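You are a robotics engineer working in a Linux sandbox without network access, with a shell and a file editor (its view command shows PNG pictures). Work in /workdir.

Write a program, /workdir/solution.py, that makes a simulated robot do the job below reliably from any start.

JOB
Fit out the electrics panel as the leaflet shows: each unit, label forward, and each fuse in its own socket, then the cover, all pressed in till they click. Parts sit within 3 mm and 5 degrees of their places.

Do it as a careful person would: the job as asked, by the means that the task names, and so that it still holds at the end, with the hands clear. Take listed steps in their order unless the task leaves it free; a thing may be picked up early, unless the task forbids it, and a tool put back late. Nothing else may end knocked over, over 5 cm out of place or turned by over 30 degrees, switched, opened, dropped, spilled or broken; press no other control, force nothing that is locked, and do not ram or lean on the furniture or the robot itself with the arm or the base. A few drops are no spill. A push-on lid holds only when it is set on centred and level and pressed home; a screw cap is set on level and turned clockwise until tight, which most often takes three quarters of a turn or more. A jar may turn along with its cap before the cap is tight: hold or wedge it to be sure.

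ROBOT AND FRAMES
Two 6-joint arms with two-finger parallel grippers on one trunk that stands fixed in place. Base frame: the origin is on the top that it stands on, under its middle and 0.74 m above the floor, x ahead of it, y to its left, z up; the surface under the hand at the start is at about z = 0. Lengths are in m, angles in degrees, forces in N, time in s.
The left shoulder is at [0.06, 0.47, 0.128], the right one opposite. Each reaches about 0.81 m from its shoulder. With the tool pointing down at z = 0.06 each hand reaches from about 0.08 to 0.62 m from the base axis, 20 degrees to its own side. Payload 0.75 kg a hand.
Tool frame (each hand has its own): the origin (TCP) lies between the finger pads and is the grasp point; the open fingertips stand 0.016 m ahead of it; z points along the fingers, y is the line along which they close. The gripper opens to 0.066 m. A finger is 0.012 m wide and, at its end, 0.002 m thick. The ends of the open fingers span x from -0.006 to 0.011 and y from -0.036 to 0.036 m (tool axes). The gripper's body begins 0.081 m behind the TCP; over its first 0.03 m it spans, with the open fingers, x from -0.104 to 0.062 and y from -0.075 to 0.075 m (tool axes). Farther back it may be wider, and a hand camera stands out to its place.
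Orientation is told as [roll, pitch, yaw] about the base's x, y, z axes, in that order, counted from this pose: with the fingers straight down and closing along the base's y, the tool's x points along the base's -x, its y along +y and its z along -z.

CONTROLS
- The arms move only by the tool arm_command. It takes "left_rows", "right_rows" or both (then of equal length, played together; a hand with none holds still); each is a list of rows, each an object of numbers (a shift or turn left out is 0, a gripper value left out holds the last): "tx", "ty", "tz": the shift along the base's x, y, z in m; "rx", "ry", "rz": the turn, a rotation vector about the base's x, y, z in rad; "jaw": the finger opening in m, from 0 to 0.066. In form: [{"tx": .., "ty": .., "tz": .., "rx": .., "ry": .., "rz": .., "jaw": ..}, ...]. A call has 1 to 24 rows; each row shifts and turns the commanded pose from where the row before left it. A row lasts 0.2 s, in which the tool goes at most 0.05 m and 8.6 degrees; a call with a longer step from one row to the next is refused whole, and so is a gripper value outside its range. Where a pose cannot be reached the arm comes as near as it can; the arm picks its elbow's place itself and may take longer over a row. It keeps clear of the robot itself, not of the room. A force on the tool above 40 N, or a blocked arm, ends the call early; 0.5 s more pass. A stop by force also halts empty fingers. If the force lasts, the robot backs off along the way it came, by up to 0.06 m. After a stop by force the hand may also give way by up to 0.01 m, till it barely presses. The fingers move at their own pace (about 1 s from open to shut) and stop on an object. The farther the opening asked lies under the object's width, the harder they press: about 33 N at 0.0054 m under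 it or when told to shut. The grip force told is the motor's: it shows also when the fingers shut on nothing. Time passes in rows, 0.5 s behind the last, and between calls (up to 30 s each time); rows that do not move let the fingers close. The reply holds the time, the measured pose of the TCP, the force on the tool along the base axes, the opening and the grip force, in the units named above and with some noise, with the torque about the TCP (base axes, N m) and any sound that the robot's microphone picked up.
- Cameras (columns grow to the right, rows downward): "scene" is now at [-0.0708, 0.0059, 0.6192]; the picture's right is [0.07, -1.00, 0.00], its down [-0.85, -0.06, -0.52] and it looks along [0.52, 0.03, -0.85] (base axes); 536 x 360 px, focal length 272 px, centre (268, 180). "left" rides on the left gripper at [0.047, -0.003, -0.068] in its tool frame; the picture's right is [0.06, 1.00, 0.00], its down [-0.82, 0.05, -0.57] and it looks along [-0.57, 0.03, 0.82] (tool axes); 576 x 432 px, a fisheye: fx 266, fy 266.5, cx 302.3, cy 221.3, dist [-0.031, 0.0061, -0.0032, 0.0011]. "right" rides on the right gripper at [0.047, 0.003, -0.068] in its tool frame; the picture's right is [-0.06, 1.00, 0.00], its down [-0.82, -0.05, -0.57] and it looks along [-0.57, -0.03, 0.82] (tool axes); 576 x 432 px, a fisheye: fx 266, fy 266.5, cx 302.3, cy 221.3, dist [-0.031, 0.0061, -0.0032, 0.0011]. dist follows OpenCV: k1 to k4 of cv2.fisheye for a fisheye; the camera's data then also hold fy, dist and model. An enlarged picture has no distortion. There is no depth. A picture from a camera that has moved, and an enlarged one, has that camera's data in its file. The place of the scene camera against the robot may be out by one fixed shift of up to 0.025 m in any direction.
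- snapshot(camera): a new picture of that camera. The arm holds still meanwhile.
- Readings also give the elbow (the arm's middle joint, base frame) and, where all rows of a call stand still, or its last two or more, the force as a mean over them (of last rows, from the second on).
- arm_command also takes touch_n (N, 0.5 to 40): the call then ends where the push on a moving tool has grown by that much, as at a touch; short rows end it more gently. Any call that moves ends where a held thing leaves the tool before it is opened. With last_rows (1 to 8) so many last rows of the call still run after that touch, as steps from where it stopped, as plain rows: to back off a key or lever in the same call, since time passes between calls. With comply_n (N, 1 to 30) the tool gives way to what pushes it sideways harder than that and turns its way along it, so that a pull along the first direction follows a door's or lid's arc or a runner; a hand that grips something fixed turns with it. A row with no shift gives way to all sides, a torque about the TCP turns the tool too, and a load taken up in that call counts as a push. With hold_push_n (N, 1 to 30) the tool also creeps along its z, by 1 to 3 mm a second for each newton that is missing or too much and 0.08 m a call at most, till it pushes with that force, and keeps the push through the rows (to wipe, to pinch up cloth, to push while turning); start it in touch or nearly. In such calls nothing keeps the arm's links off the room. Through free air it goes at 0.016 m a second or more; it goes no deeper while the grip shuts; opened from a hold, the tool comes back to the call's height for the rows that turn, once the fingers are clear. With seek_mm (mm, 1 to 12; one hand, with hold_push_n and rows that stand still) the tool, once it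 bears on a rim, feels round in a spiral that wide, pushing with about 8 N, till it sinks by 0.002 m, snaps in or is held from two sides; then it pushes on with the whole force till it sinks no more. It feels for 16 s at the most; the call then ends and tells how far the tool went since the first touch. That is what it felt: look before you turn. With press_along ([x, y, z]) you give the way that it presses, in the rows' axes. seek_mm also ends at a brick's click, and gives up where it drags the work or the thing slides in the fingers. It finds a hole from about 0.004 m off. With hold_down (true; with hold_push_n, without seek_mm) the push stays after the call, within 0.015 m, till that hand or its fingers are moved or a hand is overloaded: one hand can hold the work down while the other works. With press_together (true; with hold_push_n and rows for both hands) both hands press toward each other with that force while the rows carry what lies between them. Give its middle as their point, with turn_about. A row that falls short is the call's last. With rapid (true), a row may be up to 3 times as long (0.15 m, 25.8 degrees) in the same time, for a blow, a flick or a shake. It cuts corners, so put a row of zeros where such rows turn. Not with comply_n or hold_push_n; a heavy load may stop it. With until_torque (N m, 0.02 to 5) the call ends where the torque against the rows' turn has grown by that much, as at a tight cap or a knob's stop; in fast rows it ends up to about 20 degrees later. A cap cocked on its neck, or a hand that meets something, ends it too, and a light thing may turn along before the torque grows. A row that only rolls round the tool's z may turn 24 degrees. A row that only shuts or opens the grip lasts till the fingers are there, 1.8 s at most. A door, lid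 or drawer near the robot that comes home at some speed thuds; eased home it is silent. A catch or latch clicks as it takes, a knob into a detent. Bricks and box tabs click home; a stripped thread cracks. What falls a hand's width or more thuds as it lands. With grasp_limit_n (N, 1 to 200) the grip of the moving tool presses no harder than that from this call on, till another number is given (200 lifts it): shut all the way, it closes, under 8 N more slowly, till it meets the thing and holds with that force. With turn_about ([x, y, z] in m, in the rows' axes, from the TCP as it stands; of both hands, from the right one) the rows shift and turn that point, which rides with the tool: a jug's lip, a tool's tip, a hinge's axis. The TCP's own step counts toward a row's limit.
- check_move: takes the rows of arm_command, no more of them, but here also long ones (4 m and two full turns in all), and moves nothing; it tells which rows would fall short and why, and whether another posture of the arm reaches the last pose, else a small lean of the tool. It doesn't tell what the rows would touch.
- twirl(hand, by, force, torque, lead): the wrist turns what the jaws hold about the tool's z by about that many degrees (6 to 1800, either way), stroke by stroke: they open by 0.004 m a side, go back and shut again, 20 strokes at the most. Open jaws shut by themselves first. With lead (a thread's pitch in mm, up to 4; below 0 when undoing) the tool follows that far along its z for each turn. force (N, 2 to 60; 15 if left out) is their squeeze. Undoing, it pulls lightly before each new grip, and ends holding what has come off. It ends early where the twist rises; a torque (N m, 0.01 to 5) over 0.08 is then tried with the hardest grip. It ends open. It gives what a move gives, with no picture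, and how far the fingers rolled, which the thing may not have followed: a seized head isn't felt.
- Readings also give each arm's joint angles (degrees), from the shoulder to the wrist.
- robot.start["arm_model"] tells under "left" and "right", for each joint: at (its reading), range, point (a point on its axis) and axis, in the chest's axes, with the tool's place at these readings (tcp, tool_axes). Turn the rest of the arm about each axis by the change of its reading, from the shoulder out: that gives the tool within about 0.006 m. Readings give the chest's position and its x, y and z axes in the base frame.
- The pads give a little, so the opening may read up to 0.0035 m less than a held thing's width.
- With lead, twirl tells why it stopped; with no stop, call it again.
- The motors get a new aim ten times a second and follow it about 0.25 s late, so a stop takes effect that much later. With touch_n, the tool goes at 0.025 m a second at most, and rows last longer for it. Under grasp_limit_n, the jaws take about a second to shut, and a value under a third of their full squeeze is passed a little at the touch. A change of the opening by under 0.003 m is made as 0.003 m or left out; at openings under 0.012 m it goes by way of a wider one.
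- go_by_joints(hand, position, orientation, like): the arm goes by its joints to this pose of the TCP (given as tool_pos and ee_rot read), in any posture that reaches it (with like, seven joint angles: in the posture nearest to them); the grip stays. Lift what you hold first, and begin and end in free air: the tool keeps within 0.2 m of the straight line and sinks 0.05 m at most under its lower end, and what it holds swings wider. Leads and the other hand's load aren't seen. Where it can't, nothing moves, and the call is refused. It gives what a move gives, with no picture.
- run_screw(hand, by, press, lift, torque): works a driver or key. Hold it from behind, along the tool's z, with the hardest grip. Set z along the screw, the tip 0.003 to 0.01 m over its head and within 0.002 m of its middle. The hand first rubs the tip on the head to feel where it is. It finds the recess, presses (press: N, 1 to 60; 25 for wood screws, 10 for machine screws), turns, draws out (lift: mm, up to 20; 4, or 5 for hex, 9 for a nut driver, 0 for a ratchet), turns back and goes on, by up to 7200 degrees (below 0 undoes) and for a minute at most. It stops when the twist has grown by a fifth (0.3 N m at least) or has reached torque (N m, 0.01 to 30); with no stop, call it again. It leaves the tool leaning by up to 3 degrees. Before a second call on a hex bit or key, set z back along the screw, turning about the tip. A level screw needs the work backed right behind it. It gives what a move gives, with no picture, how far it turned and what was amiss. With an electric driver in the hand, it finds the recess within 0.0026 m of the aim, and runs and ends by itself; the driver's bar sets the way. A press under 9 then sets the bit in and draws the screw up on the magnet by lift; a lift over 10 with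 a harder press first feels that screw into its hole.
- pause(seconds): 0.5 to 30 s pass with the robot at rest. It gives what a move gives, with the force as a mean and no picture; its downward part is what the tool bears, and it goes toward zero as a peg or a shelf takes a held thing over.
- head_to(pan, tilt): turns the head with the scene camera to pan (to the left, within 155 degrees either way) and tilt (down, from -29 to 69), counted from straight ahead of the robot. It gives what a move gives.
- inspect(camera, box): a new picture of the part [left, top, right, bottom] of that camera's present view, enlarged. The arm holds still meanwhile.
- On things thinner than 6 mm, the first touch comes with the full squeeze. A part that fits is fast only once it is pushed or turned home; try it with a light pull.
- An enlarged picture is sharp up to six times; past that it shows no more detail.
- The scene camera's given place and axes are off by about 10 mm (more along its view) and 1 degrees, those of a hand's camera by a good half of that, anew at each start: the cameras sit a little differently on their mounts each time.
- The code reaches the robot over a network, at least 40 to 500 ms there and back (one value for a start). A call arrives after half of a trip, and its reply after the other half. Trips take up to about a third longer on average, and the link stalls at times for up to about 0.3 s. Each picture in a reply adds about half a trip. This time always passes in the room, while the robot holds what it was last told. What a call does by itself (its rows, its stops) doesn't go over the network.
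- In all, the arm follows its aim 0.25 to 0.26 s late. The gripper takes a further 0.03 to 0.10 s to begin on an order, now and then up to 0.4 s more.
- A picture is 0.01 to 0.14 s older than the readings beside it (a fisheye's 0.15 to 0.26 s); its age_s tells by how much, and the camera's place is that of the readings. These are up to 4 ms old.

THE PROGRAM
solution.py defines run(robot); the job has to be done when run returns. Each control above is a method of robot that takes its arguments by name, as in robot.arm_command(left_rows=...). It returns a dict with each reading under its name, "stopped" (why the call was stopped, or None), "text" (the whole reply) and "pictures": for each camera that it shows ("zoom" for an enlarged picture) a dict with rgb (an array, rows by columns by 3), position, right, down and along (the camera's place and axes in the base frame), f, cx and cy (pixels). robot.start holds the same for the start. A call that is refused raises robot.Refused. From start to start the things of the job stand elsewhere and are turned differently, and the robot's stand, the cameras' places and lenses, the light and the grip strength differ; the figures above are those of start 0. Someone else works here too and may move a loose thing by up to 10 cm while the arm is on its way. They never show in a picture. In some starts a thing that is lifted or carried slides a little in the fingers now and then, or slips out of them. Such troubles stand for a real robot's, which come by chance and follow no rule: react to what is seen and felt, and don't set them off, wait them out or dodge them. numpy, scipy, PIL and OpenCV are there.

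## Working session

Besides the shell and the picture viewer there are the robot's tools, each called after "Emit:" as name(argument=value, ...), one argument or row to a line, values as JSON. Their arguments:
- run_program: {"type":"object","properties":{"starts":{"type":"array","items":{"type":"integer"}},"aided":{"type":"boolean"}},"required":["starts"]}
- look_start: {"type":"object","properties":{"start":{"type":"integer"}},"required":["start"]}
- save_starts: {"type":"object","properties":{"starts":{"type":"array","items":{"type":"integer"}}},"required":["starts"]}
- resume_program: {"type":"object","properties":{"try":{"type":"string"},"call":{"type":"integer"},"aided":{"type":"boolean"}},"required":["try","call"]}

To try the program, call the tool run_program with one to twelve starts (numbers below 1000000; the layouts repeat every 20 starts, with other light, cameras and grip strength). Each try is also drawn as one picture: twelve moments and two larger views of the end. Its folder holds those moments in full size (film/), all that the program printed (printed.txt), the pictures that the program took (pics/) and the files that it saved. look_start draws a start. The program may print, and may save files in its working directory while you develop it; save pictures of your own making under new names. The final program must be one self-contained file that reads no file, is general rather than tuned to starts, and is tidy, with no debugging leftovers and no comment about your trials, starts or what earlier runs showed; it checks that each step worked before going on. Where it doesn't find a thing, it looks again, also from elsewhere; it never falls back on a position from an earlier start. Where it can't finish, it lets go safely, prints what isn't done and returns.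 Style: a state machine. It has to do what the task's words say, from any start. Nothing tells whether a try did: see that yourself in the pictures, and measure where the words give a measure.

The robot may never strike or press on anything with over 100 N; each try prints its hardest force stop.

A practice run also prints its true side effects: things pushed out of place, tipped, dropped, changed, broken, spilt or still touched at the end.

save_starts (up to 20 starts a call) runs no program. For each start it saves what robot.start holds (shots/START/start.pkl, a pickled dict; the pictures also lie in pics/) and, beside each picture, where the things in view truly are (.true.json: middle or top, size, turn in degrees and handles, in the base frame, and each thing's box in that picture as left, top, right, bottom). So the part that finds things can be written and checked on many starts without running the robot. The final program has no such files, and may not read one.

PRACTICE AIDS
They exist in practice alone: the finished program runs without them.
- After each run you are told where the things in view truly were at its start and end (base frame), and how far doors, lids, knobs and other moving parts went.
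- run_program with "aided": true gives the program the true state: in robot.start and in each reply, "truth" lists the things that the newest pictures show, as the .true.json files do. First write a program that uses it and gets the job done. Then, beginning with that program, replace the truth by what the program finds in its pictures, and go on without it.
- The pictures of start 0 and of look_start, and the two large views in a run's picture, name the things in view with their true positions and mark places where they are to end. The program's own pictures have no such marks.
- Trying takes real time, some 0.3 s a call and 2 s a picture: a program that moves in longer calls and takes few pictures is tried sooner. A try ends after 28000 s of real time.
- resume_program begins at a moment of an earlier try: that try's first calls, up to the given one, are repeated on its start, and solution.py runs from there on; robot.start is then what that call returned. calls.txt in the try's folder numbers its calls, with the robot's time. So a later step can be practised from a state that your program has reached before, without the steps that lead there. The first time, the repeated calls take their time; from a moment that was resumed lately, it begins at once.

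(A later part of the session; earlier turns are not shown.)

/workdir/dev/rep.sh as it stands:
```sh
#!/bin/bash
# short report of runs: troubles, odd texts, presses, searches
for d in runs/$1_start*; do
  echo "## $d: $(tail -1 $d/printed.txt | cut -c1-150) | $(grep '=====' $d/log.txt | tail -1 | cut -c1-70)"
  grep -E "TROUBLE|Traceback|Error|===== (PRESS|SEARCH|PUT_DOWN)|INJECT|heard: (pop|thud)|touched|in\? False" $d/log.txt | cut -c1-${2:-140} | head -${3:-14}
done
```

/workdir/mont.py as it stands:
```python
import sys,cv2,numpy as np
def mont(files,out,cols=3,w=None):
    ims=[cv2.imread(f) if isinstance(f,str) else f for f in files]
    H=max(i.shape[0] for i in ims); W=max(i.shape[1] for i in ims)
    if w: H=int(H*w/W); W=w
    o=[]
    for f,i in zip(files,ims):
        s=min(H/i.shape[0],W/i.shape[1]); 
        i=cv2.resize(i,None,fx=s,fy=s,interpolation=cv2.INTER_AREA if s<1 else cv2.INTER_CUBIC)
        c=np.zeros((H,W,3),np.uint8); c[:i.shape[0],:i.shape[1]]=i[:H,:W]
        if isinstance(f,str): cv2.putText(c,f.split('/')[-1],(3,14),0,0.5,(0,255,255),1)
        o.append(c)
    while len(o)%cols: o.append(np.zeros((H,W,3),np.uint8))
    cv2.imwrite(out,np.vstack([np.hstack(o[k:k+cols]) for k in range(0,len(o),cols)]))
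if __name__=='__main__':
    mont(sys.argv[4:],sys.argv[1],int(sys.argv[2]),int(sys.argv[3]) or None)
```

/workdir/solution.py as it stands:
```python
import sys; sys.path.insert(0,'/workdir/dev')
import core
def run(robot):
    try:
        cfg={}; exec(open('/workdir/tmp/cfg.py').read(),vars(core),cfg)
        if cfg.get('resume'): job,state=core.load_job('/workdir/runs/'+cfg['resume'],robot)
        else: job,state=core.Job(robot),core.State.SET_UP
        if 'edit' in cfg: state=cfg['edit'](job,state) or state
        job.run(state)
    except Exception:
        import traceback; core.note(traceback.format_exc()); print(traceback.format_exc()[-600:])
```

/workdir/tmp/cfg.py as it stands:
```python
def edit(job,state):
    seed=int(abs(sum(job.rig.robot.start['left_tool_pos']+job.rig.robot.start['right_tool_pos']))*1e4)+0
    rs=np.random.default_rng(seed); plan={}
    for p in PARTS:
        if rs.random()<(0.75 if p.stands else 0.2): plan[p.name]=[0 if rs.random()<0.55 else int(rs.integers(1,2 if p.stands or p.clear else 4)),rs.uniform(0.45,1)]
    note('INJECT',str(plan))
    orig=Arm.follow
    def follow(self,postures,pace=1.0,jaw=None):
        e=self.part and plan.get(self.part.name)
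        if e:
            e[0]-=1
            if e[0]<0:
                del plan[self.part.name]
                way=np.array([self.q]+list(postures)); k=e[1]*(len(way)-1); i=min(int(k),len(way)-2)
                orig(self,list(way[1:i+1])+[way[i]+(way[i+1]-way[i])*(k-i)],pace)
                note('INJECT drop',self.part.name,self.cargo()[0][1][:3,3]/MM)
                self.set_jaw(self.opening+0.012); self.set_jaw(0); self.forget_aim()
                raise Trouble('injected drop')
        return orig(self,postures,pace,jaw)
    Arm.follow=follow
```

```bash
cd /workdir; cat src/d_vision.py | sed -n 330,620p
```

```text
    return maps * (1 - np.array([cv2.dilate(m, np.ones((7, 7), np.uint8)) for m in known]))


@functools.lru_cache(maxsize=3)
def templates(part, distance):
    """A part as seen from all round: its poses in the camera's frame, and the weight that each gives to each clue."""
    scale, side = part.radius / (SPAN - 1) / CELL, 2 * SPAN + 1
    camera = View(dict(rgb=np.zeros((PATCH, PATCH, 3)), f=distance / scale, cx=PATCH / 2, cy=PATCH / 2,
                       position=np.zeros(3), right=EX, down=EY, along=EZ))
    grid = np.mgrid[-SPAN:SPAN + 1, -SPAN:SPAN + 1][::-1].reshape(2, -1).T
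    rolls = np.arange(36) * 10 * DEG
    poses, columns, values = [], [], []
    for k in range(360):
        tilt, heading = np.arccos(1 - (2 * k + 1) / 360), k * 2.39996 % (2 * np.pi)
        if heading > np.pi and not part.keyed:
            continue
        T = shift(z=distance) @ spin(1, tilt) @ spin(2, heading) @ shift(*-part.middle)
        outline = Outline(camera, part.shape, T, (), 6, part.clear)
        _, hit, colour, _ = trace([(part.shape, T)], np.zeros(3), camera.rays(camera.centre + grid * CELL))
        inside = (hit == 0).reshape(side, side).astype(np.uint8)
        rim = (cv2.dilate(inside, np.ones((5, 5), np.uint8)) > cv2.dilate(inside, np.ones((3, 3), np.uint8))).ravel()
        body = (hit == 0) & (colour == part.colour).all(1)
        pale = (hit == 0) & ~body
        even = grid.sum(1) % 2 == 0
        areas = [(body & even, NORMALS, 0.5), (rim & even, NORMALS, -0.5), (pale, NORMALS + 1, 0.3 * min(pale.sum() / 25, 1)),
                 (rim & ~even, NORMALS + 1, -0.3)]
        spots = np.vstack([(outline.pixels - camera.centre) / CELL] + [grid[mask] for mask, _, _ in areas])
        weight = np.concatenate([outline.trust / outline.trust.sum()] + [np.full(m.sum(), w / max(m.sum(), 1)) for m, _, w in areas])
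        plain = np.concatenate([np.full(m.sum(), channel) for m, channel, _ in areas])
        for R in spin(2, rolls):
            u, v = np.clip(np.round(spots @ R[:2, :2].T).astype(int) + SPAN, 0, side - 1).T
            columns.append(((np.r_[normal_bins(outline.normal @ R[:2, :2].T), plain] * side + v) * side + u).astype(np.int16))
            values.append(weight)
            poses.append(R @ T)
    matrix = csr_matrix((np.concatenate(values, dtype=np.float32), np.concatenate(columns), np.cumsum([0, *map(len, values)])),
                        (len(poses), (NORMALS + 2) * side * side))
    return np.array(poses), matrix


def alike(part, A, B, distance, degrees):
    """Whether two poses of a part differ by less than that, its look-alike turns apart."""
    return (np.linalg.norm(apply(A, part.middle) - apply(B, part.middle)) < distance
            and max(np.trace((A @ twin)[:3, :3].T @ B[:3, :3]) for twin in part.twins) > 1 + 2 * np.cos(degrees * DEG))


def patch_for(part, view, point, known):
    """The part of a view round a point at the scale of a part's templates, with its colour maps."""
    patch = facing(view, point, part.radius / (SPAN - 1) / CELL)
    patch.colours = colour_maps(part, patch, known)
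    return patch


def guess_poses(part, patch, point, known, count):
    """The poses of a part near a point that match a patch best."""
    maps = blank_known(edge_maps(patch, 0.7 if part.clear else 1.5, 4), patch, known)
    maps = [cv2.GaussianBlur(cv2.dilate(m, np.ones((CELL, CELL), np.uint8)), (0, 0), 1.5) for m in maps]
    maps = [m - cv2.blur(m, (41, 41)) for m in maps] + [cv2.blur(m, (CELL, CELL)) for m in patch.colours]
    cells = PATCH // 2 + CELL * np.arange(-SPAN - SLACK, SPAN + SLACK + 1)
    maps = np.array(maps, np.float32)[:, cells[:, None], cells]
    shifts = 2 * SLACK + 1
    clues = np.lib.stride_tricks.sliding_window_view(maps, (shifts, shifts), (1, 2)).reshape(-1, shifts * shifts)
    distance = np.linalg.norm(point - patch.T[:3, 3])
    near = 0.14 if distance < 0.28 else 0.6
    poses, matrix = templates(part, near)
    scores = matrix @ clues
    guesses = []
    for k in np.argsort(-scores.max(1))[:30 * count]:
        offset = (np.array(divmod(scores[k].argmax(), shifts))[::-1] - SLACK) * CELL
        T = swing(patch, patch.centre, offset) @ patch.T @ shift(z=distance - near) @ poses[k]
        if not any(alike(part, T, other, 0.3 * part.radius, 17) for other in guesses):
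            guesses.append(T)
            if len(guesses) == count:
                break
    return guesses


def set_down(part, T, eye):
    """Slides a part along the line of sight to the farthest place where it can lie."""
    ray = unit(apply(T, part.middle) - eye)
    T = shift(*ray * apply(T, part.shape.corners)[:, 2].min() / -ray[2]) @ T
    for _ in range(20):
        sunk = -clearance((part.shape, T), FIXTURES[1:], 0)
        if sunk < 0.0015:
            break
        T = shift(*-ray * sunk) @ T
    return T


def colour_match(part, T, patch, known):
    """How well the colours in and round a part's outline agree with it, from 0 to 1."""
    pixels = pixel_grid(patch, CELL)
    _, which, colour, _ = trace([(part.shape, T)] + known, patch.T[:3, 3], patch.rays(pixels).reshape(-1, 3))
    body, pale = (m[::CELL, ::CELL].ravel() for m in patch.colours)
    inside = which == 0
    rim = cv2.dilate(inside.reshape(pixels.shape[:2]).astype(np.uint8), np.ones((5, 5), np.uint8)).ravel() > inside
    own = inside & (colour == part.colour).all(1)

    def contrast(values, where):
        return values[where].sum() / (where.sum() + 5) - values[rim].sum() / (rim.sum() + 5)

    return 0.6 * contrast(body, own) + 0.4 * contrast(pale, inside & ~own) if part.keyed else contrast(body, own)


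def about_middle(part, info):
    """Tells information on the middle of a part in the part's own frame."""
    A = adjoint(shift(*-part.middle))
    return A.T @ info @ A


def refine(part, T, patch, known, resting=True, play=(20, 12)):
    """Fits a part to a patch from a pose that may be out by play (mm, degrees). The merit counts edges and colours."""
    eye = patch.T[:3, 3]
    for reaches, depth in (((8, 5), 0.01), ((4, 2), 0.003)):
        T = set_down(part, T, eye) if resting and depth < 0.01 else T
        along = unit(apply(inv(T), eye) - part.middle)
        info = weights(*play)
        info[:3, :3] += np.outer(along, along) / depth ** 2 * resting
        fit = fit_pose([patch], part.shape, T, known, (T, about_middle(part, info)), reaches, 4.0, part.clear)
        T = fit.T
    fit.merit = fit.score + colour_match(part, T, patch, known) + 0.06 * (resting and np.abs(T[2, :3]).max() > 0.999)
    return fit


def fit_flat(part, T, patch, known):
    """Fits a part that lies flat on the side that is lowest at T."""
    up = np.sign(T[2, :3]) * (np.arange(3) == np.abs(T[2, :3]).argmax())
    T = T @ shift(*part.middle) @ pose(rot(np.cross(up, T[2, :3]))) @ shift(*-part.middle)
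    return refine(part, T, patch, known, True, (20, np.where(up, 12, 0.4)))


def fit_standing(part, stand, patch, known):
    """Fits a fuse that stands upright in a holder. Seen edge on, its tilt doesn't show, so this pose is favoured."""
    fit = fit_pose([patch], part.shape, stand, known, (stand, weights((3, 3, 0.1), (0.3, 0.1, 3))), (26, 13, 6, 3))
    fit.merit = 1.2 * (fit.score + colour_match(part, fit.T, patch, known))
    return fit


def nearby(part, T, patch, known):
    """A pose of a part, and that pose slid across a patch to where its edges match best."""
    outline = Outline(patch, part.shape, T, known, 3, part.clear)
    shifts = best_shifts(slide(patch, outline, 40, 2), 2, 3) if len(outline.pixels) > 20 else []
    return [T] + [swing(patch, patch.centre, offset) @ T for _, offset in shifts]


def search_part(part, view, point, known, guesses=(), resting=True, count=12, favour=0.05):
    """Fits of a part near a point in a view, the best first. Those that bear out a guess are favoured."""
    patch = patch_for(part, view, point, known)
    starts = [start for T in guesses for start in nearby(part, T, patch, known)]
    starts += guess_poses(part, patch, point, known, count) if count else []
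    fits = sorted((refine(part, T, patch, known, resting) for T in starts), key=lambda fit: -fit.merit)
    fits += [fit_flat(part, fit.T, patch, known) for fit in fits[:3] if resting and np.abs(fit.T[2, :3]).max() > 0.9]
    fits += [fit_standing(part, T, patch, known) for T in part.stands if np.linalg.norm(apply(T, part.middle) - point) < 0.02]
    return sorted(fits, key=lambda fit: -fit.merit - favour * any(alike(part, fit.T, T, 0.01, 12) for T in guesses))


def fit_offered(part, view, T, known):
    """Fits a part that a hand, not the view's own, holds at about T."""
    patch = patch_for(part, view, apply(T, part.middle), known)
    fits = [refine(part, start, patch, known, False, (2, 0.6)) for start in nearby(part, T, patch, known)]
    return max(fits, key=lambda fit: fit.merit - np.dot((12, 0.02), gap(fit.T, T)))


def upright(part, T):
    """A pose of a resting part. The cover looks much the same upside down, and is taken to be the right way up."""
    return T @ part.flip if part.clear and T[2, 2] < -0.5 else T


def hints(part, views, known):
    """Places where a part may lie, the likeliest first. known starts with the fixtures."""
    found = []
    for view in views:
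        which = body_map(view, known)[0]
        body, pale = colour_maps(part, view, known)
        free = np.select([which == 2, (which >= 0) & (which < len(FIXTURES))], [0.15, 1.0])
        if part.keyed:
            edges = cv2.blur(blank_known(edge_maps(view, 2.0, 3), view, known).max(0), (5, 5))
            table = cv2.dilate((which == 0).astype(np.uint8), np.ones((7, 7), np.uint8)) * likeness(tones(GREY), part.colour)
            body = body * (1 - table + 4 * np.maximum(edges - 0.1, 0)) + pale * edges
        rays = view.rays(pixel_grid(view, 3))
        places = view.T[:3, 3] + rays * (0.02 - view.T[2, 3]) / rays[..., 2:]
        size = 0.4 * part.radius * view.f / np.linalg.norm(places[len(places) // 2].mean(0) - view.T[:3, 3])
        cue = cv2.GaussianBlur((free * body).astype(np.float32), (0, 0), size)[::3, ::3]
        peaks = (cue >= cv2.dilate(cue, np.ones((5, 5), np.uint8))) & (cue > 0.01)
        found += zip(cue[peaks], places[peaks])
    chosen = []
    for _, place in sorted(found, key=lambda f: -f[0])[:80]:
        if all(np.linalg.norm(place - other) > 0.5 * part.radius for other in chosen):
            chosen.append(place)
    return chosen


def find_leaflet(view):
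    """The pose of the leaflet, which stands behind the station."""
    fits = []
    for x, y in itertools.product((0.14, 0.19), (-0.12, 0, 0.12)):
        outline = Outline(view, LEAFLET, shift(x, y), FIXTURES, 3)
        for _, offset in best_shifts(slide(view, outline, 24, 2), 2, 3):
            T = shift(*on_table(view.T[:3, 3], apply(swing(view, outline.pixels.mean(0), offset), (x, y, 0))))
            fit = fit_pose([view], LEAFLET, T, FIXTURES, (T, weights((30, 30, 0.5), (0.1, 2, 5))), (10, 5, 3))
            rim = Outline(view, LEAFLET, fit.T, FIXTURES, 3)
            step = (view.sample((rim.pixels + 2 * rim.normal)[None]) - view.sample((rim.pixels - 2 * rim.normal)[None]))[0]
            paler = (step * unit(rim.sides[:, 1] - rim.sides[:, 0])).sum(1)
            fits.append((fit.score + np.clip(paler / 80, 0, 1).mean(), fit.T))
    return max(fits, key=lambda f: f[0])[1]


def nearest_twin(part, T, like):
    """Of the poses of a part whose body looks as at T, the one that is most like another pose."""
    R = like[:3, :3].T @ T[:3, :3]
    if part.round:
        return T @ spin(2, np.arctan2(R[0, 1] - R[1, 0], R[0, 0] + R[1, 1]))
    turns = part.twins + [twin @ part.flip for twin in part.twins if part.clear]
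    return T @ max(turns, key=lambda twin: np.trace(R @ twin[:3, :3]))


def find_key(part, T, view, known):
    """Which way a unit's key and label point, by where pale pixels show. Gives its pose and how clear that is."""
    patch = patch_for(part, view, apply(T, part.middle), known)
    eye, pixels = patch.T[:3, 3], pixel_grid(patch, 2).reshape(-1, 2)
    rays, seen = patch.rays(pixels), tones(patch.smooth)[::2, ::2].reshape(-1, 3)
    free = trace(known, eye, rays)[0] > np.linalg.norm(apply(T, part.middle) - eye) + part.radius
    fits = [refine(part, T @ twin, patch, known, False) for twin in part.twins] if part.round else []
    poses = [fit.T for fit in fits] or [T @ twin for twin in part.twins]
    hits = [trace([(part.shape, P)], eye, rays) for P in poses]
    body = np.array([(colour == part.colour).all(1) for _, _, colour, _ in hits]) & free
    pale = np.array([which == 0 for _, which, _, _ in hits]) & ~body & free
    if min(pale.all(0).sum(), body.all(0).sum()) < 20:
        return T, 0.0
    dark, light = (np.median(seen[where.all(0)], 0) for where in (body, pale))
    paleness = np.clip((seen - dark) @ (light - dark) / ((light - dark) @ (light - dark)), 0, 1) - 0.5
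    scores = (pale & body.any(0)) @ paleness
    best = scores.argmax()
    rivals = [k for k, P in enumerate(poses) if gap(P, poses[best])[1] > 45]
    margins = [(scores[best] - scores[k]) / (((pale[best] & body[k]) | (pale[k] & body[best])).sum() + 15) for k in rivals]
    note("key", part.name, scores, margins, dark, light)
    return poses[best], min(margins, default=0.0)


def read_lettering(part, T, view):
    """Turns the round unit about its axis to suit the word on its top. Gives its pose and how clear that is."""
    top = shift(z=part.heights[1])
    if angle(T[:3, 2], view.T[:3, 3] - apply(T @ top, np.zeros(3))) > 68:
        return T, 0.0
    grid = np.mgrid[-120:121, -120:121][::-1].transpose(1, 2, 0) * 0.1 * MM
    face = view.sample(view.project(apply(T @ top, np.dstack([grid, grid[..., 0] * 0])))).sum(2) + 10
    ink = 1 - face / cv2.morphologyEx(face, cv2.MORPH_CLOSE, np.ones((21, 21), np.uint8))
    turns = spin(2, np.arange(720) * 0.5 * DEG)
    u, v = np.round(turns[:, :2, :2] @ LETTERING.T * 10 + 120).astype(int).transpose(1, 0, 2)
    scores = np.max([ink[v + dv, u + du].mean(1) for du in range(-14, 15, 2) for dv in range(-14, 15, 2)], 0)
    best = scores.argmax()
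    rival = np.roll(scores, -best)[40:-40].max()
    note("lettering", best / 2, scores[best], rival)
    return T @ turns[best], (scores[best] - rival) / (scores[best] + 0.15)


def lift_shadows(view, colour):
    """A copy of a view in which all that has the hue of a vivid colour is lit up."""
    hue, seen = tones(colour)[:2], (tones(view.smooth) - view.cast)[..., :2]
    view = copy.copy(view)
    if hue @ hue > VIVID:
        along, across = np.moveaxis(seen @ np.array([hue, hue[::-1] * (1, -1)]).T / (hue @ hue), -1, 0)
        own = np.clip((along - 0.4) / 0.35, 0, 1) * np.clip(3 - 5 * np.abs(across) / np.maximum(along, 0.1), 0, 1)
        view.rgb = view.smooth = (view.smooth + 0.55 * own[..., None] * colour).astype(np.float32)
    return view


def fit_held(part, view, known, thorough=False):
    """Fits the part that a view's own hand holds. It may have slid or swung between the fingers, but rarely far."""
    arm, view = view.arm, lift_shadows(view, part.colour) if part.stands else view
    T, A, pinch = arm.tool() @ arm.held, adjoint(arm.held), arm.tool() @ shift(*CONTACT)
    patch = patch_for(part, view, apply(T, part.middle), known)
    edge_on = part.stands and abs(arm.held[1, 1]) > 0.7

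    def fitted(slide, reaches, play):
        start = pinch @ slide @ inv(pinch) @ T
        loose = A.T @ weights((play, 0.7, play), (0.3, 0.03, 0.3) if edge_on else (1.5, 2 * play, 1.5)) @ A
        fit = fit_pose([view], part.shape, start, known, (start, loose), reaches, 4.0, part.clear)
        distance, turned = gap(pinch, fit.T @ inv(T) @ pinch)
        fit.merit = fit.score + colour_match(part, fit.T, patch, known) - (6 * distance + 0.002 * turned) * (3 if edge_on else 1)
        return fit

    slides = [HERE] + [shift(*0.005 * way) for way in (EX, -EX, EZ, -EZ)]
    slides += [turn(EY, a) for a in ((-30, 30) if edge_on else (-30, -14, 14, 30))]
    if thorough and not edge_on:
        found = [nearest_twin(part, fit.T, T) for fit in search_part(part, view, apply(T, part.middle), known, [], False)[:4]]
        slides += [inv(pinch) @ P @ inv(T) @ pinch for P in found]
    fits = [fitted(HERE, (6, 3), 1)] + [fitted(slide, (28, 14, 7, 3), 5) for slide in slides]
    note("   slid?", [f.merit for f in fits])
    return max(fits, key=lambda fit: fit.merit)
```

```bash
cd /workdir; cp -r src tmp/src_027; python dev/build.py solution.py | tail -5; wc solution.py; dev/rep.sh 027 150 40
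```

```text
unused def set_up; unused def choose; unused def find; unused def search; unused def pick; unused def inspect; unused def hand_over; unused def press; unused def put_down; unused def recover; unused def finish; 2081 lines
  2080  13617 105598 solution.py
## runs/027_start0: Not done: red fuse, blue fuse, yellow fuse, fuse cover | 594 ===== FINISH yellow fuse 1193.40 real 1896
  0 INJECT {'starter relay': [0, 0.5509122214271528], 'flasher relay': [1, 0.602040176027625], 'red fuse': [1, 0.6606485769868315], 'blue fuse': [1, 0
222 INJECT drop starter relay [-128 47 54]
224 TROUBLE injected drop
322 INJECT drop flasher relay [-159 -66 191]
323    TEXT heard: thud
324 TROUBLE injected drop
420 INJECT drop red fuse [-36 -52 85]
422 TROUBLE injected drop
433 TROUBLE no way to hold the red fuse
437 TROUBLE no way to hold the red fuse
440 TROUBLE no way to hold the red fuse
443 TROUBLE no way to hold the red fuse
445 TROUBLE no way to hold the red fuse
448 TROUBLE no way to hold the red fuse
453 TROUBLE no way to hold the red fuse
473 INJECT drop blue fuse [-40 -12 120]
475 TROUBLE injected drop
485 TROUBLE no way to hold the blue fuse
488 TROUBLE no way to hold the blue fuse
491 TROUBLE no way to hold the blue fuse
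494 TROUBLE no way to hold the blue fuse
497 TROUBLE no way to hold the blue fuse
500 TROUBLE no way to hold the blue fuse
503 TROUBLE no way to hold the blue fuse
522 INJECT drop yellow fuse [-23 -67 81]
524 TROUBLE injected drop
532 TROUBLE no way to hold the yellow fuse
534 TROUBLE no way to hold the yellow fuse
536 TROUBLE no way to hold the yellow fuse
538 TROUBLE no way to hold the yellow fuse
540 TROUBLE no way to hold the yellow fuse
542 TROUBLE no way to hold the yellow fuse
545 TROUBLE no way to hold the yellow fuse
547 TROUBLE no way to hold the red fuse
550 TROUBLE no way to hold the red fuse
552 TROUBLE no way to hold the red fuse
554 TROUBLE no way to hold the red fuse
556 TROUBLE no way to hold the red fuse
558 TROUBLE no way to hold the red fuse
560 TROUBLE no way to hold the red fuse
## runs/027_start10: Not done: blue fuse, fuse cover | 876 ===== FINISH blue fuse 1626.30 real 1940
  0 INJECT {'ignition unit': [0, 0.652234876665045], 'red fuse': [1, 0.9516260817932782], 'blue fuse': [1, 0.8732582161033902], 'yellow fuse': [0, 0.4
 62 INJECT drop ignition unit [-131 -12 58]
 65 TROUBLE injected drop
279    touched [-0.90 -1.20 -1.40]
294    in? False [-1.04 0.39 10 1.62 -0.64 1.65]
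295 TROUBLE the starter relay missed its socket
314    touched [-3.10 -4.50 -0.80]
314    in? False [-2.08 -0.95 11 0.25 0.08 -0.23]
315 TROUBLE the starter relay missed its socket
334    touched [-1.40 -2.50 -0.90]
349    in? False [-1.48 1.01 10 0.65 0.28 1.24]
350 TROUBLE the starter relay missed its socket
369    touched [-1.40 -2.40 -1.80]
384    in? False [-1.00 1.07 9.94 0.81 -1.11 0.51]
385 TROUBLE the starter relay missed its socket
387 ===== PUT_DOWN starter relay 735.40 real 872
547 INJECT drop red fuse [-22 -15 84]
549 TROUBLE injected drop
572 TROUBLE the fingers missed the red fuse
592 TROUBLE the fingers missed the red fuse
612 TROUBLE the fingers missed the red fuse
631 TROUBLE the fingers missed the red fuse
637 TROUBLE no way to hold the red fuse
709 INJECT drop blue fuse [-27 -17 119]
711 TROUBLE injected drop
732 TROUBLE the fingers missed the blue fuse
764 TROUBLE the right camera doesn't find the blue fuse
783    TEXT heard: thud | stopped in row 1 (right hand): the held thing left the tool; the commanded pose is now the measured one
783 TROUBLE the left arm was stopped: stopped in row 1 (right hand): the held thing left the tool; the commanded pose is now the measured one
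796 TROUBLE no way to hold the blue fuse
798 TROUBLE no way to hold the blue fuse
800 TROUBLE no way to hold the blue fuse
802 TROUBLE no way to hold the blue fuse
818 INJECT drop yellow fuse [-81 -205 42]
820 TROUBLE injected drop
862 TROUBLE no way to hold the blue fuse
864 TROUBLE no way to hold the blue fuse
866 TROUBLE no way to hold the blue fuse
868 TROUBLE no way to hold the blue fuse
870 TROUBLE no way to hold the blue fuse
## runs/027_start12: Not done: red fuse, blue fuse, yellow fuse, fuse cover | 627 ===== FINISH yellow fuse 1225.40 real 1860
  0 INJECT {'flasher relay': [0, 0.6287155672626739], 'red fuse': [0, 0.8008980746322072], 'blue fuse': [1, 0.5104296005079944], 'yellow fuse': [1, 0.
 69 TROUBLE the right arm was stopped: stopped in row 8 (right hand): the held thing left the tool; the commanded pose is now the measured one
308 INJECT drop flasher relay [111 -182 58]
310 TROUBLE injected drop
327 TROUBLE something is in the way of the right hand
418 INJECT drop red fuse [-82 -160 57]
420 TROUBLE injected drop
426 TROUBLE no way to hold the red fuse
428 TROUBLE no way to hold the red fuse
430 TROUBLE no way to hold the red fuse
432 TROUBLE no way to hold the red fuse
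434 TROUBLE no way to hold the red fuse
436 TROUBLE no way to hold the red fuse
438 TROUBLE no way to hold the red fuse
456 INJECT drop blue fuse [-36 20 161]
457    TEXT heard: thud
458 TROUBLE injected drop
466 TROUBLE no way to hold the blue fuse
468 TROUBLE no way to hold the blue fuse
470 TROUBLE no way to hold the blue fuse
472 TROUBLE no way to hold the blue fuse
474 TROUBLE no way to hold the blue fuse
476 TROUBLE no way to hold the blue fuse
522 TROUBLE the fingers missed the blue fuse
525 ===== PUT_DOWN blue fuse 1148.20 real 1394
557 INJECT drop yellow fuse [-40 -112 82]
559 TROUBLE injected drop
567 TROUBLE no way to hold the yellow fuse
569 TROUBLE no way to hold the yellow fuse
571 TROUBLE no way to hold the yellow fuse
573 TROUBLE no way to hold the yellow fuse
575 TROUBLE no way to hold the yellow fuse
577 TROUBLE no way to hold the yellow fuse
579 TROUBLE no way to hold the yellow fuse
581 TROUBLE no way to hold the red fuse
583 TROUBLE no way to hold the red fuse
585 TROUBLE no way to hold the red fuse
587 TROUBLE no way to hold the red fuse
589 TROUBLE no way to hold the red fuse
591 TROUBLE no way to hold the red fuse
## runs/027_start14: Not done: yellow fuse, fuse cover | 876 ===== FINISH yellow fuse 1939.80 real 2307
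  0 INJECT {'voltage regulator': [3, 0.5526894847636793], 'red fuse': [1, 0.7790847986531226], 'blue fuse': [1, 0.9651248675278621], 'yellow fuse': [1
180 INJECT drop voltage regulator [3.27 -63 104]
182 TROUBLE injected drop
197 TROUBLE no way to hold the voltage regulator
200 TROUBLE no way to hold the voltage regulator
203 TROUBLE no way to hold the voltage regulator
205 TROUBLE no way to hold the voltage regulator
207 TROUBLE no way to hold the voltage regulator
222 ===== SEARCH voltage regulator 444.40 real 779
333    in? False [-2.14 2.59 -1.78 0.37 0.44 -0.05]
338 ===== PRESS voltage regulator 888.40 real 1190
362 ===== PRESS voltage regulator 927.60 real 1219
390 TROUBLE the voltage regulator doesn't sit right
586 TROUBLE the flasher relay has slid in the fingers
632 INJECT drop red fuse [-31 -36 86]
634 TROUBLE injected drop
692 INJECT drop blue fuse [-22 -31 88]
694 TROUBLE injected drop
719 TROUBLE the fingers missed the blue fuse
741 TROUBLE the fingers missed the blue fuse
775 TROUBLE something is in the way of the right hand
804 TROUBLE the blue fuse has slid in the fingers
838 INJECT drop yellow fuse [-36 -101 82]
840 TROUBLE injected drop
848 TROUBLE no way to hold the yellow fuse
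850 TROUBLE no way to hold the yellow fuse
852 TROUBLE no way to hold the yellow fuse
854 TROUBLE no way to hold the yellow fuse
856 TROUBLE no way to hold the yellow fuse
858 TROUBLE no way to hold the yellow fuse
860 TROUBLE no way to hold the yellow fuse
862 TROUBLE no way to hold the yellow fuse
864 TROUBLE no way to hold the yellow fuse
866 TROUBLE no way to hold the yellow fuse
868 TROUBLE no way to hold the yellow fuse
870 TROUBLE no way to hold the yellow fuse
872 TROUBLE no way to hold the yellow fuse
874 TROUBLE no way to hold the yellow fuse
876 TROUBLE no way to hold the yellow fuse
## runs/027_start18: Not done: red fuse, fuse cover | 472 ===== FINISH red fuse 948.00 real 1345
  0 INJECT {'red fuse': [1, 0.6619700573227695], 'yellow fuse': [0, 0.7226026397717288]}
348 INJECT drop red fuse [-37 -52 85]
350 TROUBLE injected drop
358 TROUBLE no way to hold the red fuse
360 TROUBLE no way to hold the red fuse
362 TROUBLE no way to hold the red fuse
364 TROUBLE no way to hold the red fuse
366 TROUBLE no way to hold the red fuse
368 TROUBLE no way to hold the red fuse
370 TROUBLE no way to hold the red fuse
419 INJECT drop yellow fuse [-81 -204 55]
421 TROUBLE injected drop
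458 TROUBLE no way to hold the red fuse
460 TROUBLE no way to hold the red fuse
462 TROUBLE no way to hold the red fuse
464 TROUBLE no way to hold the red fuse
466 TROUBLE no way to hold the red fuse
468 TROUBLE no way to hold the red fuse
470 TROUBLE no way to hold the red fuse
472 TROUBLE no way to hold the red fuse
## runs/027_start19: Not done: fuse cover | 1504 ===== FINISH fuse cover 2965.10 real 3797
  0 INJECT {'starter relay': [0, 0.9873381316432961], 'flasher relay': [0, 0.8891735909851652], 'red fuse': [0, 0.6782467839310587], 'blue fuse': [0, 
164 TROUBLE the voltage regulator has slid in the fingers
213 INJECT drop starter relay [95 -23 69]
215 TROUBLE injected drop
326 INJECT drop flasher relay [-101 -86 67]
328 TROUBLE injected drop
429 INJECT drop red fuse [-80 -160 50]
431 TROUBLE injected drop
445 TROUBLE the red fuse isn't where it seemed to be
454 TROUBLE no way to hold the red fuse
457 TROUBLE no way to hold the red fuse
460 TROUBLE no way to hold the red fuse
463 TROUBLE no way to hold the red fuse
466 TROUBLE no way to hold the red fuse
469 TROUBLE no way to hold the red fuse
487 INJECT drop blue fuse [-14 165 57]
489 TROUBLE injected drop
544 INJECT drop yellow fuse [-79 -202 63]
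546 TROUBLE injected drop
659 TROUBLE no way to hold the red fuse
661 TROUBLE no way to hold the red fuse
663 TROUBLE no way to hold the red fuse
665 TROUBLE no way to hold the red fuse
667 TROUBLE no way to hold the red fuse
747 INJECT drop fuse cover [-24 -31 90]
749 TROUBLE injected drop
766 TROUBLE the fuse cover isn't where it seemed to be
783 TROUBLE the fuse cover isn't where it seemed to be
797 ===== SEARCH fuse cover 1440.70 real 1844
841 TROUBLE the fuse cover isn't where it seemed to be
855 ===== SEARCH fuse cover 1561.20 real 2002
899 TROUBLE the fuse cover isn't where it seemed to be
913 ===== SEARCH fuse cover 1675.30 real 2142
957 TROUBLE the fuse cover isn't where it seemed to be
971 ===== SEARCH fuse cover 1789.40 real 2280
1015 TROUBLE the fuse cover isn't where it seemed to be
1029 ===== SEARCH fuse cover 1889.20 real 2410
1073 TROUBLE the fuse cover isn't where it seemed to be
1087 ===== SEARCH fuse cover 1990.90 real 2557
1136 TROUBLE the fuse cover isn't where it was
## runs/027_start9: All parts are in. | 534 ===== FINISH fuse cover 911.50 real 1116
  0 INJECT {'starter relay': [0, 0.6894321437496925], 'red fuse': [0, 0.9317710451976884], 'yellow fuse': [1, 0.8536015171778635]}
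199 INJECT drop starter relay [159 7.43 45]
201 TROUBLE injected drop
367 INJECT drop red fuse [-79 -159 63]
369 TROUBLE injected drop
455 INJECT drop yellow fuse [-28 -80 82]
457 TROUBLE injected drop
```

Emit:
run_program(
  starts=[201,214],
)

```text
start 201: the program ran to its end; ended at 866 s after 451 calls; force stops 0; side effects: none; picture: runs/028_start201/film.png
truly, at the start (base frame, m): ignition unit middle [0.269, -0.163, 0.026], turned 40.0 degrees; voltage regulator middle [0.271, 0.228, 0.026], turned -6.0 degrees; starter relay middle [0.325, 0.268, 0.028], turned 20.0 degrees; flasher relay middle [0.135, -0.121, 0.029], turned -76.0 degrees; red fuse middle [0.164, -0.16, 0.029], turned -90.0 degrees; blue fuse middle [0.229, 0.165, 0.029], turned -90.0 degrees; yellow fuse middle [0.164, -0.205, 0.029], turned -90.0 degrees; fuse cover middle [0.133, -0.028, 0.026], turned 92.0 degrees; electrics panel middle [0.245, 0.0, 0.034], turned -90.0 degrees; electrics leaflet middle [0.514, -0.059, 0.133], turned -91.0 degrees; electrics board middle [0.244, 0.0, 0.014], turned -90.0 degrees
truly, at the end (base frame, m): ignition unit middle [0.274, 0.062, 0.069], turned -90.0 degrees; voltage regulator middle [0.274, -0.014, 0.067], turned -90.0 degrees; starter relay middle [0.274, -0.074, 0.061], turned -90.0 degrees; flasher relay middle [0.218, 0.068, 0.063], turned -90.0 degrees; red fuse middle [0.223, -0.01, 0.055], turned -90.0 degrees; blue fuse middle [0.223, -0.036, 0.055], turned -90.0 degrees; yellow fuse middle [0.223, -0.062, 0.055], turned -90.0 degrees; fuse cover middle [0.222, -0.036, 0.057], turned 90.0 degrees
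All parts are in.

start 214: the program ran to its end; ended at 849 s after 471 calls; force stops 0; side effects: none; picture: runs/028_start214/film.png
truly, at the start (base frame, m): ignition unit middle [0.278, -0.193, 0.026], turned -179.0 degrees; voltage regulator middle [0.332, 0.317, 0.02], turned -83.0 degrees; starter relay middle [0.419, 0.123, 0.028], turned 8.0 degrees; flasher relay middle [0.122, -0.091, 0.015], turned -178.0 degrees; red fuse middle [0.214, -0.16, 0.029], turned -90.0 degrees; blue fuse middle [0.279, 0.165, 0.029], turned -90.0 degrees; yellow fuse middle [0.214, -0.205, 0.029], turned -90.0 degrees; fuse cover middle [0.272, 0.315, 0.023], turned -73.0 degrees; electrics panel middle [0.295, 0.0, 0.034], turned -90.0 degrees; electrics board middle [0.294, 0.0, 0.014], turned -90.0 degrees; electrics leaflet middle [0.581, -0.028, 0.133], turned -90.0 degrees
truly, at the end (base frame, m): ignition unit middle [0.324, 0.062, 0.069], turned -90.0 degrees; voltage regulator middle [0.324, -0.014, 0.067], turned -90.0 degrees; starter relay middle [0.324, -0.074, 0.061], turned -90.0 degrees; flasher relay middle [0.268, 0.068, 0.063], turned -89.0 degrees; red fuse middle [0.273, -0.01, 0.055], turned -90.0 degrees; blue fuse middle [0.273, -0.036, 0.055], turned -90.0 degrees; yellow fuse middle [0.273, -0.062, 0.055], turned -90.0 degrees; fuse cover middle [0.272, -0.036, 0.057], turned -90.0 degrees
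All parts are in.
```

```bash
cd /workdir; cp solution.py tmp/solution_028.py; for s in 0 10 12 14 18 19; do echo "## $s"; grep -E "INJECT drop .* fuse|zoom .* fuse|TRUTH|truth" runs/027_start$s/log.txt | awk '/INJECT/{p=4} p>0{print; p--}' | cut -c1-170; done; cat dev/core.py | head -120
```

```text
## 0
420 INJECT drop red fuse [-36 -52 85]
425 zoom red fuse 0.29 [-84 -160 31]
425    truth  red fuse est-true [17 -144 14] tilt 7.8/90 yaw 0.9/-120 true-seat [-79 -6.00 -38]
430 zoom red fuse 1.67 [-104 -16 21]
473 INJECT drop blue fuse [-40 -12 120]
479 zoom blue fuse 0.21 [-13 170 22]
479    truth  blue fuse est-true [136 192 12] tilt 179.9/90 yaw 179.7/3 true-seat [-127 14 -45]
484 zoom blue fuse 1.46 [-148 -22 6.15]
522 INJECT drop yellow fuse [-23 -67 81]
527 zoom yellow fuse 0.26 [-17 160 25]
527    truth  yellow fuse est-true [5.60 217 -30] tilt 1.1/90 yaw 0.1/82 true-seat [-0.50 5.00 -0.25]
532 zoom yellow fuse 1.45 [-22 -57 54]
## 10
547 INJECT drop red fuse [-22 -15 84]
552 zoom red fuse 0.32 [-80 -154 25]
552    truth  red fuse est-true [-58 -148 -30] tilt 1.6/90 yaw -0.5/86 true-seat [-0.50 4.00 -0.25]
557 zoom red fuse 1.56 [-24 -5.85 57]
709 INJECT drop blue fuse [-27 -17 119]
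714 zoom blue fuse 0.25 [-80 -205 29]
714    truth  blue fuse est-true [-51 -190 -32] tilt 2.4/15 yaw -1.5/-91 true-seat [-6.50 21 5.75]
719 zoom blue fuse 1.39 [-28 -15 62]
818 INJECT drop yellow fuse [-81 -205 42]
826 zoom yellow fuse 1.49 [-80 -204 29]
826    truth  yellow fuse est-true [0.74 -0.44 0.26] tilt 0.6/0 yaw -0.4/-90 true-seat [-58 -142 -26]
828    truth  yellow fuse est-true [0.00 -0.51 0.24] tilt 0.0/0 yaw -0.1/-90 true-seat [-58 -142 -26]
## 12
418 INJECT drop red fuse [-82 -160 57]
426 zoom red fuse 1.11 [-82 -176 22]
426    truth  red fuse est-true [3.06 5.09 4.85] tilt 89.5/90 yaw -115.9/154 true-seat [-64 -171 -38]
428 zoom red fuse 1.52 [-83 -183 12]
456 INJECT drop blue fuse [-36 20 161]
461 zoom blue fuse 0.19 [-11 170 23]
461    truth  blue fuse est-true [81 134 5.57] tilt 179.9/90 yaw 180.0/-24 true-seat [-70 72 -38]
466 zoom blue fuse 1.71 [-96 33 13]
557 INJECT drop yellow fuse [-40 -112 82]
562 zoom yellow fuse 0.33 [-82 -154 27]
562    truth  yellow fuse est-true [-38 -23 9.79] tilt 1.6/90 yaw -0.2/-82 true-seat [-21 -69 -38]
567 zoom yellow fuse 1.69 [-42 -125 16]
## 14
632 INJECT drop red fuse [-31 -36 86]
637 zoom red fuse 0.31 [-88 -198 27]
637    truth  red fuse est-true [-65 -161 -32] tilt 1.7/23 yaw -0.2/-85 true-seat [-0.50 -27 3.75]
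642 zoom red fuse 1.47 [-23 -36 62]
692 INJECT drop blue fuse [-22 -31 88]
698 zoom blue fuse 0.21 [-16 170 22]
698    truth  blue fuse est-true [6.06 196 -33] tilt 179.9/90 yaw -179.8/178 true-seat [-0.50 10 -0.25]
703 zoom blue fuse 1.62 [-24 -26 56]
838 INJECT drop yellow fuse [-36 -101 82]
843 zoom yellow fuse 0.32 [-20 163 38]
843    truth  yellow fuse est-true [16 254 -5.31] tilt 162.2/90 yaw 176.7/86 true-seat [-14 -29 -12]
848 zoom yellow fuse 1.47 [-34 -91 38]
## 18
348 INJECT drop red fuse [-37 -52 85]
353 zoom red fuse 0.25 [-81 -154 26]
353    truth  red fuse est-true [77 -100 16] tilt 1.4/180 yaw 0.1/-91 true-seat [-136 -44 -45]
358 zoom red fuse 1.43 [-158 -55 9.55]
419 INJECT drop yellow fuse [-81 -204 55]
427 zoom yellow fuse 1.66 [-80 -205 29]
427    truth  yellow fuse est-true [0.34 0.33 0.24] tilt 0.5/0 yaw -0.2/-89 true-seat [-58 -143 -26]
429    truth  yellow fuse est-true [-0.63 0.19 0.23] tilt 0.2/0 yaw 0.5/-89 true-seat [-58 -143 -26]
## 19
429 INJECT drop red fuse [-80 -160 50]
437 zoom red fuse 0.35 [-9.65 168 22]
437    truth  red fuse est-true [67 318 -0.65] tilt 180.0/135 yaw 174.9/90 true-seat [-54 -140 -32]
442 zoom red fuse 1.49 [-75 -150 22]
487 INJECT drop blue fuse [-14 165 57]
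496 zoom blue fuse 1.45 [-15 165 29]
496    truth  blue fuse est-true [0.80 0.40 0.25] tilt 0.4/0 yaw 1.5/-89 true-seat [6.50 201 -26]
497 zoom yellow fuse 0.96 [-80 -205 29]
544 INJECT drop yellow fuse [-79 -202 63]
552 zoom yellow fuse 0.27 [-19 167 31]
552    truth  yellow fuse est-true [56 361 7.65] tilt 25.0/134 yaw -5.6/89 true-seat [-53 -132 -32]
557 zoom yellow fuse 1.10 [-75 -195 22]
import glob as _g, pickle, sys, os, time
for _f in sorted(_g.glob('/workdir/src/*.py')):
    exec(compile(open(_f).read(),_f,'exec'))
np.set_printoptions(precision=2,suppress=True,linewidth=250)
sys.path.insert(0,'/workdir')
from mont import mont
def draw(view,bodies,others=(),scale=1.0,spacing=3,crop=None,see=False,gain=1.0):
    im=np.clip(view.rgb[:,:,::-1]*gain,0,255).astype(np.uint8)
    im=cv2.resize(im,None,fx=scale,fy=scale,interpolation=cv2.INTER_CUBIC)
    for k,(s,T) in enumerate(bodies):
        o=Outline(view,s,T,[b for j,b in enumerate(bodies) if j!=k]+list(others),spacing,see and k==0)
        for p in o.pixels:
            cv2.circle(im,tuple(int(x) for x in np.round(((p+0.5)*scale-0.5)*16)),10,[(0,255,0),(255,0,255),(0,255,255),(255,255,0),(0,0,255)][k%5],-1,cv2.LINE_AA,4)
    if crop is not None:
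        c=view.project(crop[0])*scale; h=crop[1]
        im=cv2.getRectSubPix(im,(2*h,2*h),(float(round(c[0]))+.5,float(round(c[1]))+.5))
    return im
def tw(T):
    x=untwist(T); return np.r_[x[:3]/MM,x[3:]/DEG]
DEV=dict(n=0,t=0,truth={},x=None,log='log.txt',out=None,pics=True)
def _fmt(x):
    if isinstance(x,(float,np.floating)): return '%.2f'%x
    if isinstance(x,np.ndarray): return '['+' '.join('%.2f'%v if abs(v)<10 else '%.0f'%v for v in x.ravel())+']'
    if isinstance(x,(list,tuple)): return '('+' '.join(_fmt(v) for v in x)+')'
    return str(x)
def note(*a):
    print('%3d'%DEV['n'],*[_fmt(x) for x in a],file=DEV['out'] or open(DEV['log'],'a'))
def note_reply(name,args,reply):
    DEV['n']+=1; DEV['t']=reply.get('time_s',DEV['t'])
    for t in reply.get('truth',()) or ():
        DEV['truth'][t['name']]=dict(t,n=DEV['n'])
        if t['name']=='electrics panel' and DEV['x'] is None: DEV['x']=min((0.2445,0.2945,0.3445),key=lambda x:abs(x-t['centre'][0]))
    odd=[l[:150] for l in reply.get('text','').split('\n') if l.startswith(('heard','stopped')) or ' short' in l or 'itself' in l]
    if odd: note('   TEXT',' | '.join(odd))
def note_truth(part,T,tag=''):
    t=DEV['truth'].get(part.name)
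    if t and DEV['x'] and t['n']>=DEV['n']-1:
        c=np.array(t['centre'])-(DEV['x'],0,0)
        note('   truth',tag,part.name,'est-true',(apply(T,part.middle)-c)/MM,'tilt %.1f/%d'%(angle(T[:3,2],EZ),t['tilt']),'yaw %.1f/%d'%(np.degrees(np.arctan2(T[1,0],T[0,0])),t['yaw']),'true-seat',(c-apply(part.seat,part.middle))/MM)
def note_view(tag,view,bodies,others=(),see=False):
    if not DEV['pics']: return
    os.makedirs('dbg',exist_ok=True)
    im=draw(view,bodies,others,see=see,gain=1.25,spacing=7); cv2.putText(im,'%d %s'%(DEV['n'],tag),(3,18),0,.7,(0,255,255),2)
    cv2.imwrite('dbg/%03d_%s.jpg'%(DEV['n'],tag.replace(' ','_')),im)
    pickle.dump(dict(rgb=view.rgb.astype(np.uint8),f=view.f,centre=view.centre,T=view.T,cast=view.cast,poses=[T for _,T in bodies],arm=(view.arm.tool(),view.arm.opening,view.arm.mount) if view.arm else None,truth=DEV['truth'],x=DEV['x']),open('dbg/%03d_%s.pkl'%(DEV['n'],tag.replace(' ','_')),'wb'))
def note_scene(rig,p):
    if not DEV['pics']: return
    v=rig.scene_view([p]); note_view('scene',v,[])

def _table():
    t={'part%d'%k:p for k,p in enumerate(PARTS)}
    t.update({'shape%d'%k:s for k,s in enumerate([b[0] for b in FIXTURES]+[LEAFLET]+TRUNK)}); return t
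def note_state(job,state):
    note('=====',state.name,job.part and job.part.name,DEV['t'],'real %d'%(time.time()-DEV.setdefault('t0',time.time())))
    if DEV['out']: return
    os.makedirs('ckpt',exist_ok=True)
    ids={id(v):k for k,v in _table().items()}; ids[id(job.rig.robot)]='robot'
    job.rig.scene and job.rig.scene.maps.clear()
    class P(pickle.Pickler):
        def persistent_id(s,o): return ids.get(id(o))
    sc=job.rig.scene
    if sc: sc.rgb=sc.smooth=None
    lens=[a.lens for a in job.rig.arms]
    for a in job.rig.arms: a.lens=dict(a.lens,rgb=np.zeros(a.lens['rgb'].shape[:2]+(0,)))
    with open('ckpt/%03d.pkl'%DEV['n'],'wb') as f: P(f).dump((job,state.name,{k:DEV[k] for k in ('n','x','truth')}))
def load_job(path,robot):
    t=dict(_table(),robot=robot)
    class U(pickle.Unpickler):
        def persistent_load(s,k): return t[k]
    job,state,d=U(open(path,'rb')).load(); DEV.update(d); return job,State[state]
```

```bash
cd /workdir; ls runs/027_start0/dbg | sed -n 60,200p | tr '\n' ' ' | cut -c1-900; echo; F=""; for x in 0/dbg/430 0/dbg/484 0/dbg/532 10/dbg/557 10/dbg/719 12/dbg/428 12/dbg/466 12/dbg/567 14/dbg/642 14/dbg/703 14/dbg/848 18/dbg/358 19/dbg/442 19/dbg/557; do F="$F runs/027_start${x}_zoom.jpg"; done; python mont.py tmp/m.jpg 5 250 $F
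```

```text
142_hold.pkl 143_show.jpg 143_show.pkl 145_hold.jpg 145_hold.pkl 146_hold.jpg 146_hold.pkl 148_hold.jpg 148_hold.pkl 150_look.jpg 150_look.pkl 152_look.jpg 152_look.pkl 169_hold.jpg 169_hold.pkl 172_hold.jpg 172_hold.pkl 175_hold.jpg 175_hold.pkl 202_scene.jpg 202_scene.pkl 206_check.jpg 206_check.pkl 208_zoom.jpg 208_zoom.pkl 210_look.jpg 210_look.pkl 212_look.jpg 212_look.pkl 234_zoom.jpg 234_zoom.pkl 236_look.jpg 236_look.pkl 238_look.jpg 238_look.pkl 249_hold.jpg 249_hold.pkl 252_hold.jpg 252_hold.pkl 253_show.jpg 253_show.pkl 256_hold.jpg 256_hold.pkl 258_look.jpg 258_look.pkl 260_look.jpg 260_look.pkl 274_hold.jpg 274_hold.pkl 277_hold.jpg 277_hold.pkl 280_hold.jpg 280_hold.pkl 297_scene.jpg 297_scene.pkl 302_check.jpg 302_check.pkl 304_zoom.jpg 304_zoom.pkl 306_look.jpg 306_look.pkl 308_look.jpg 308_look.pkl 320_hold.jpg 320_hold.pkl 331_zoom.jpg 331_zoom.pkl 334_look.jpg 334_look
```

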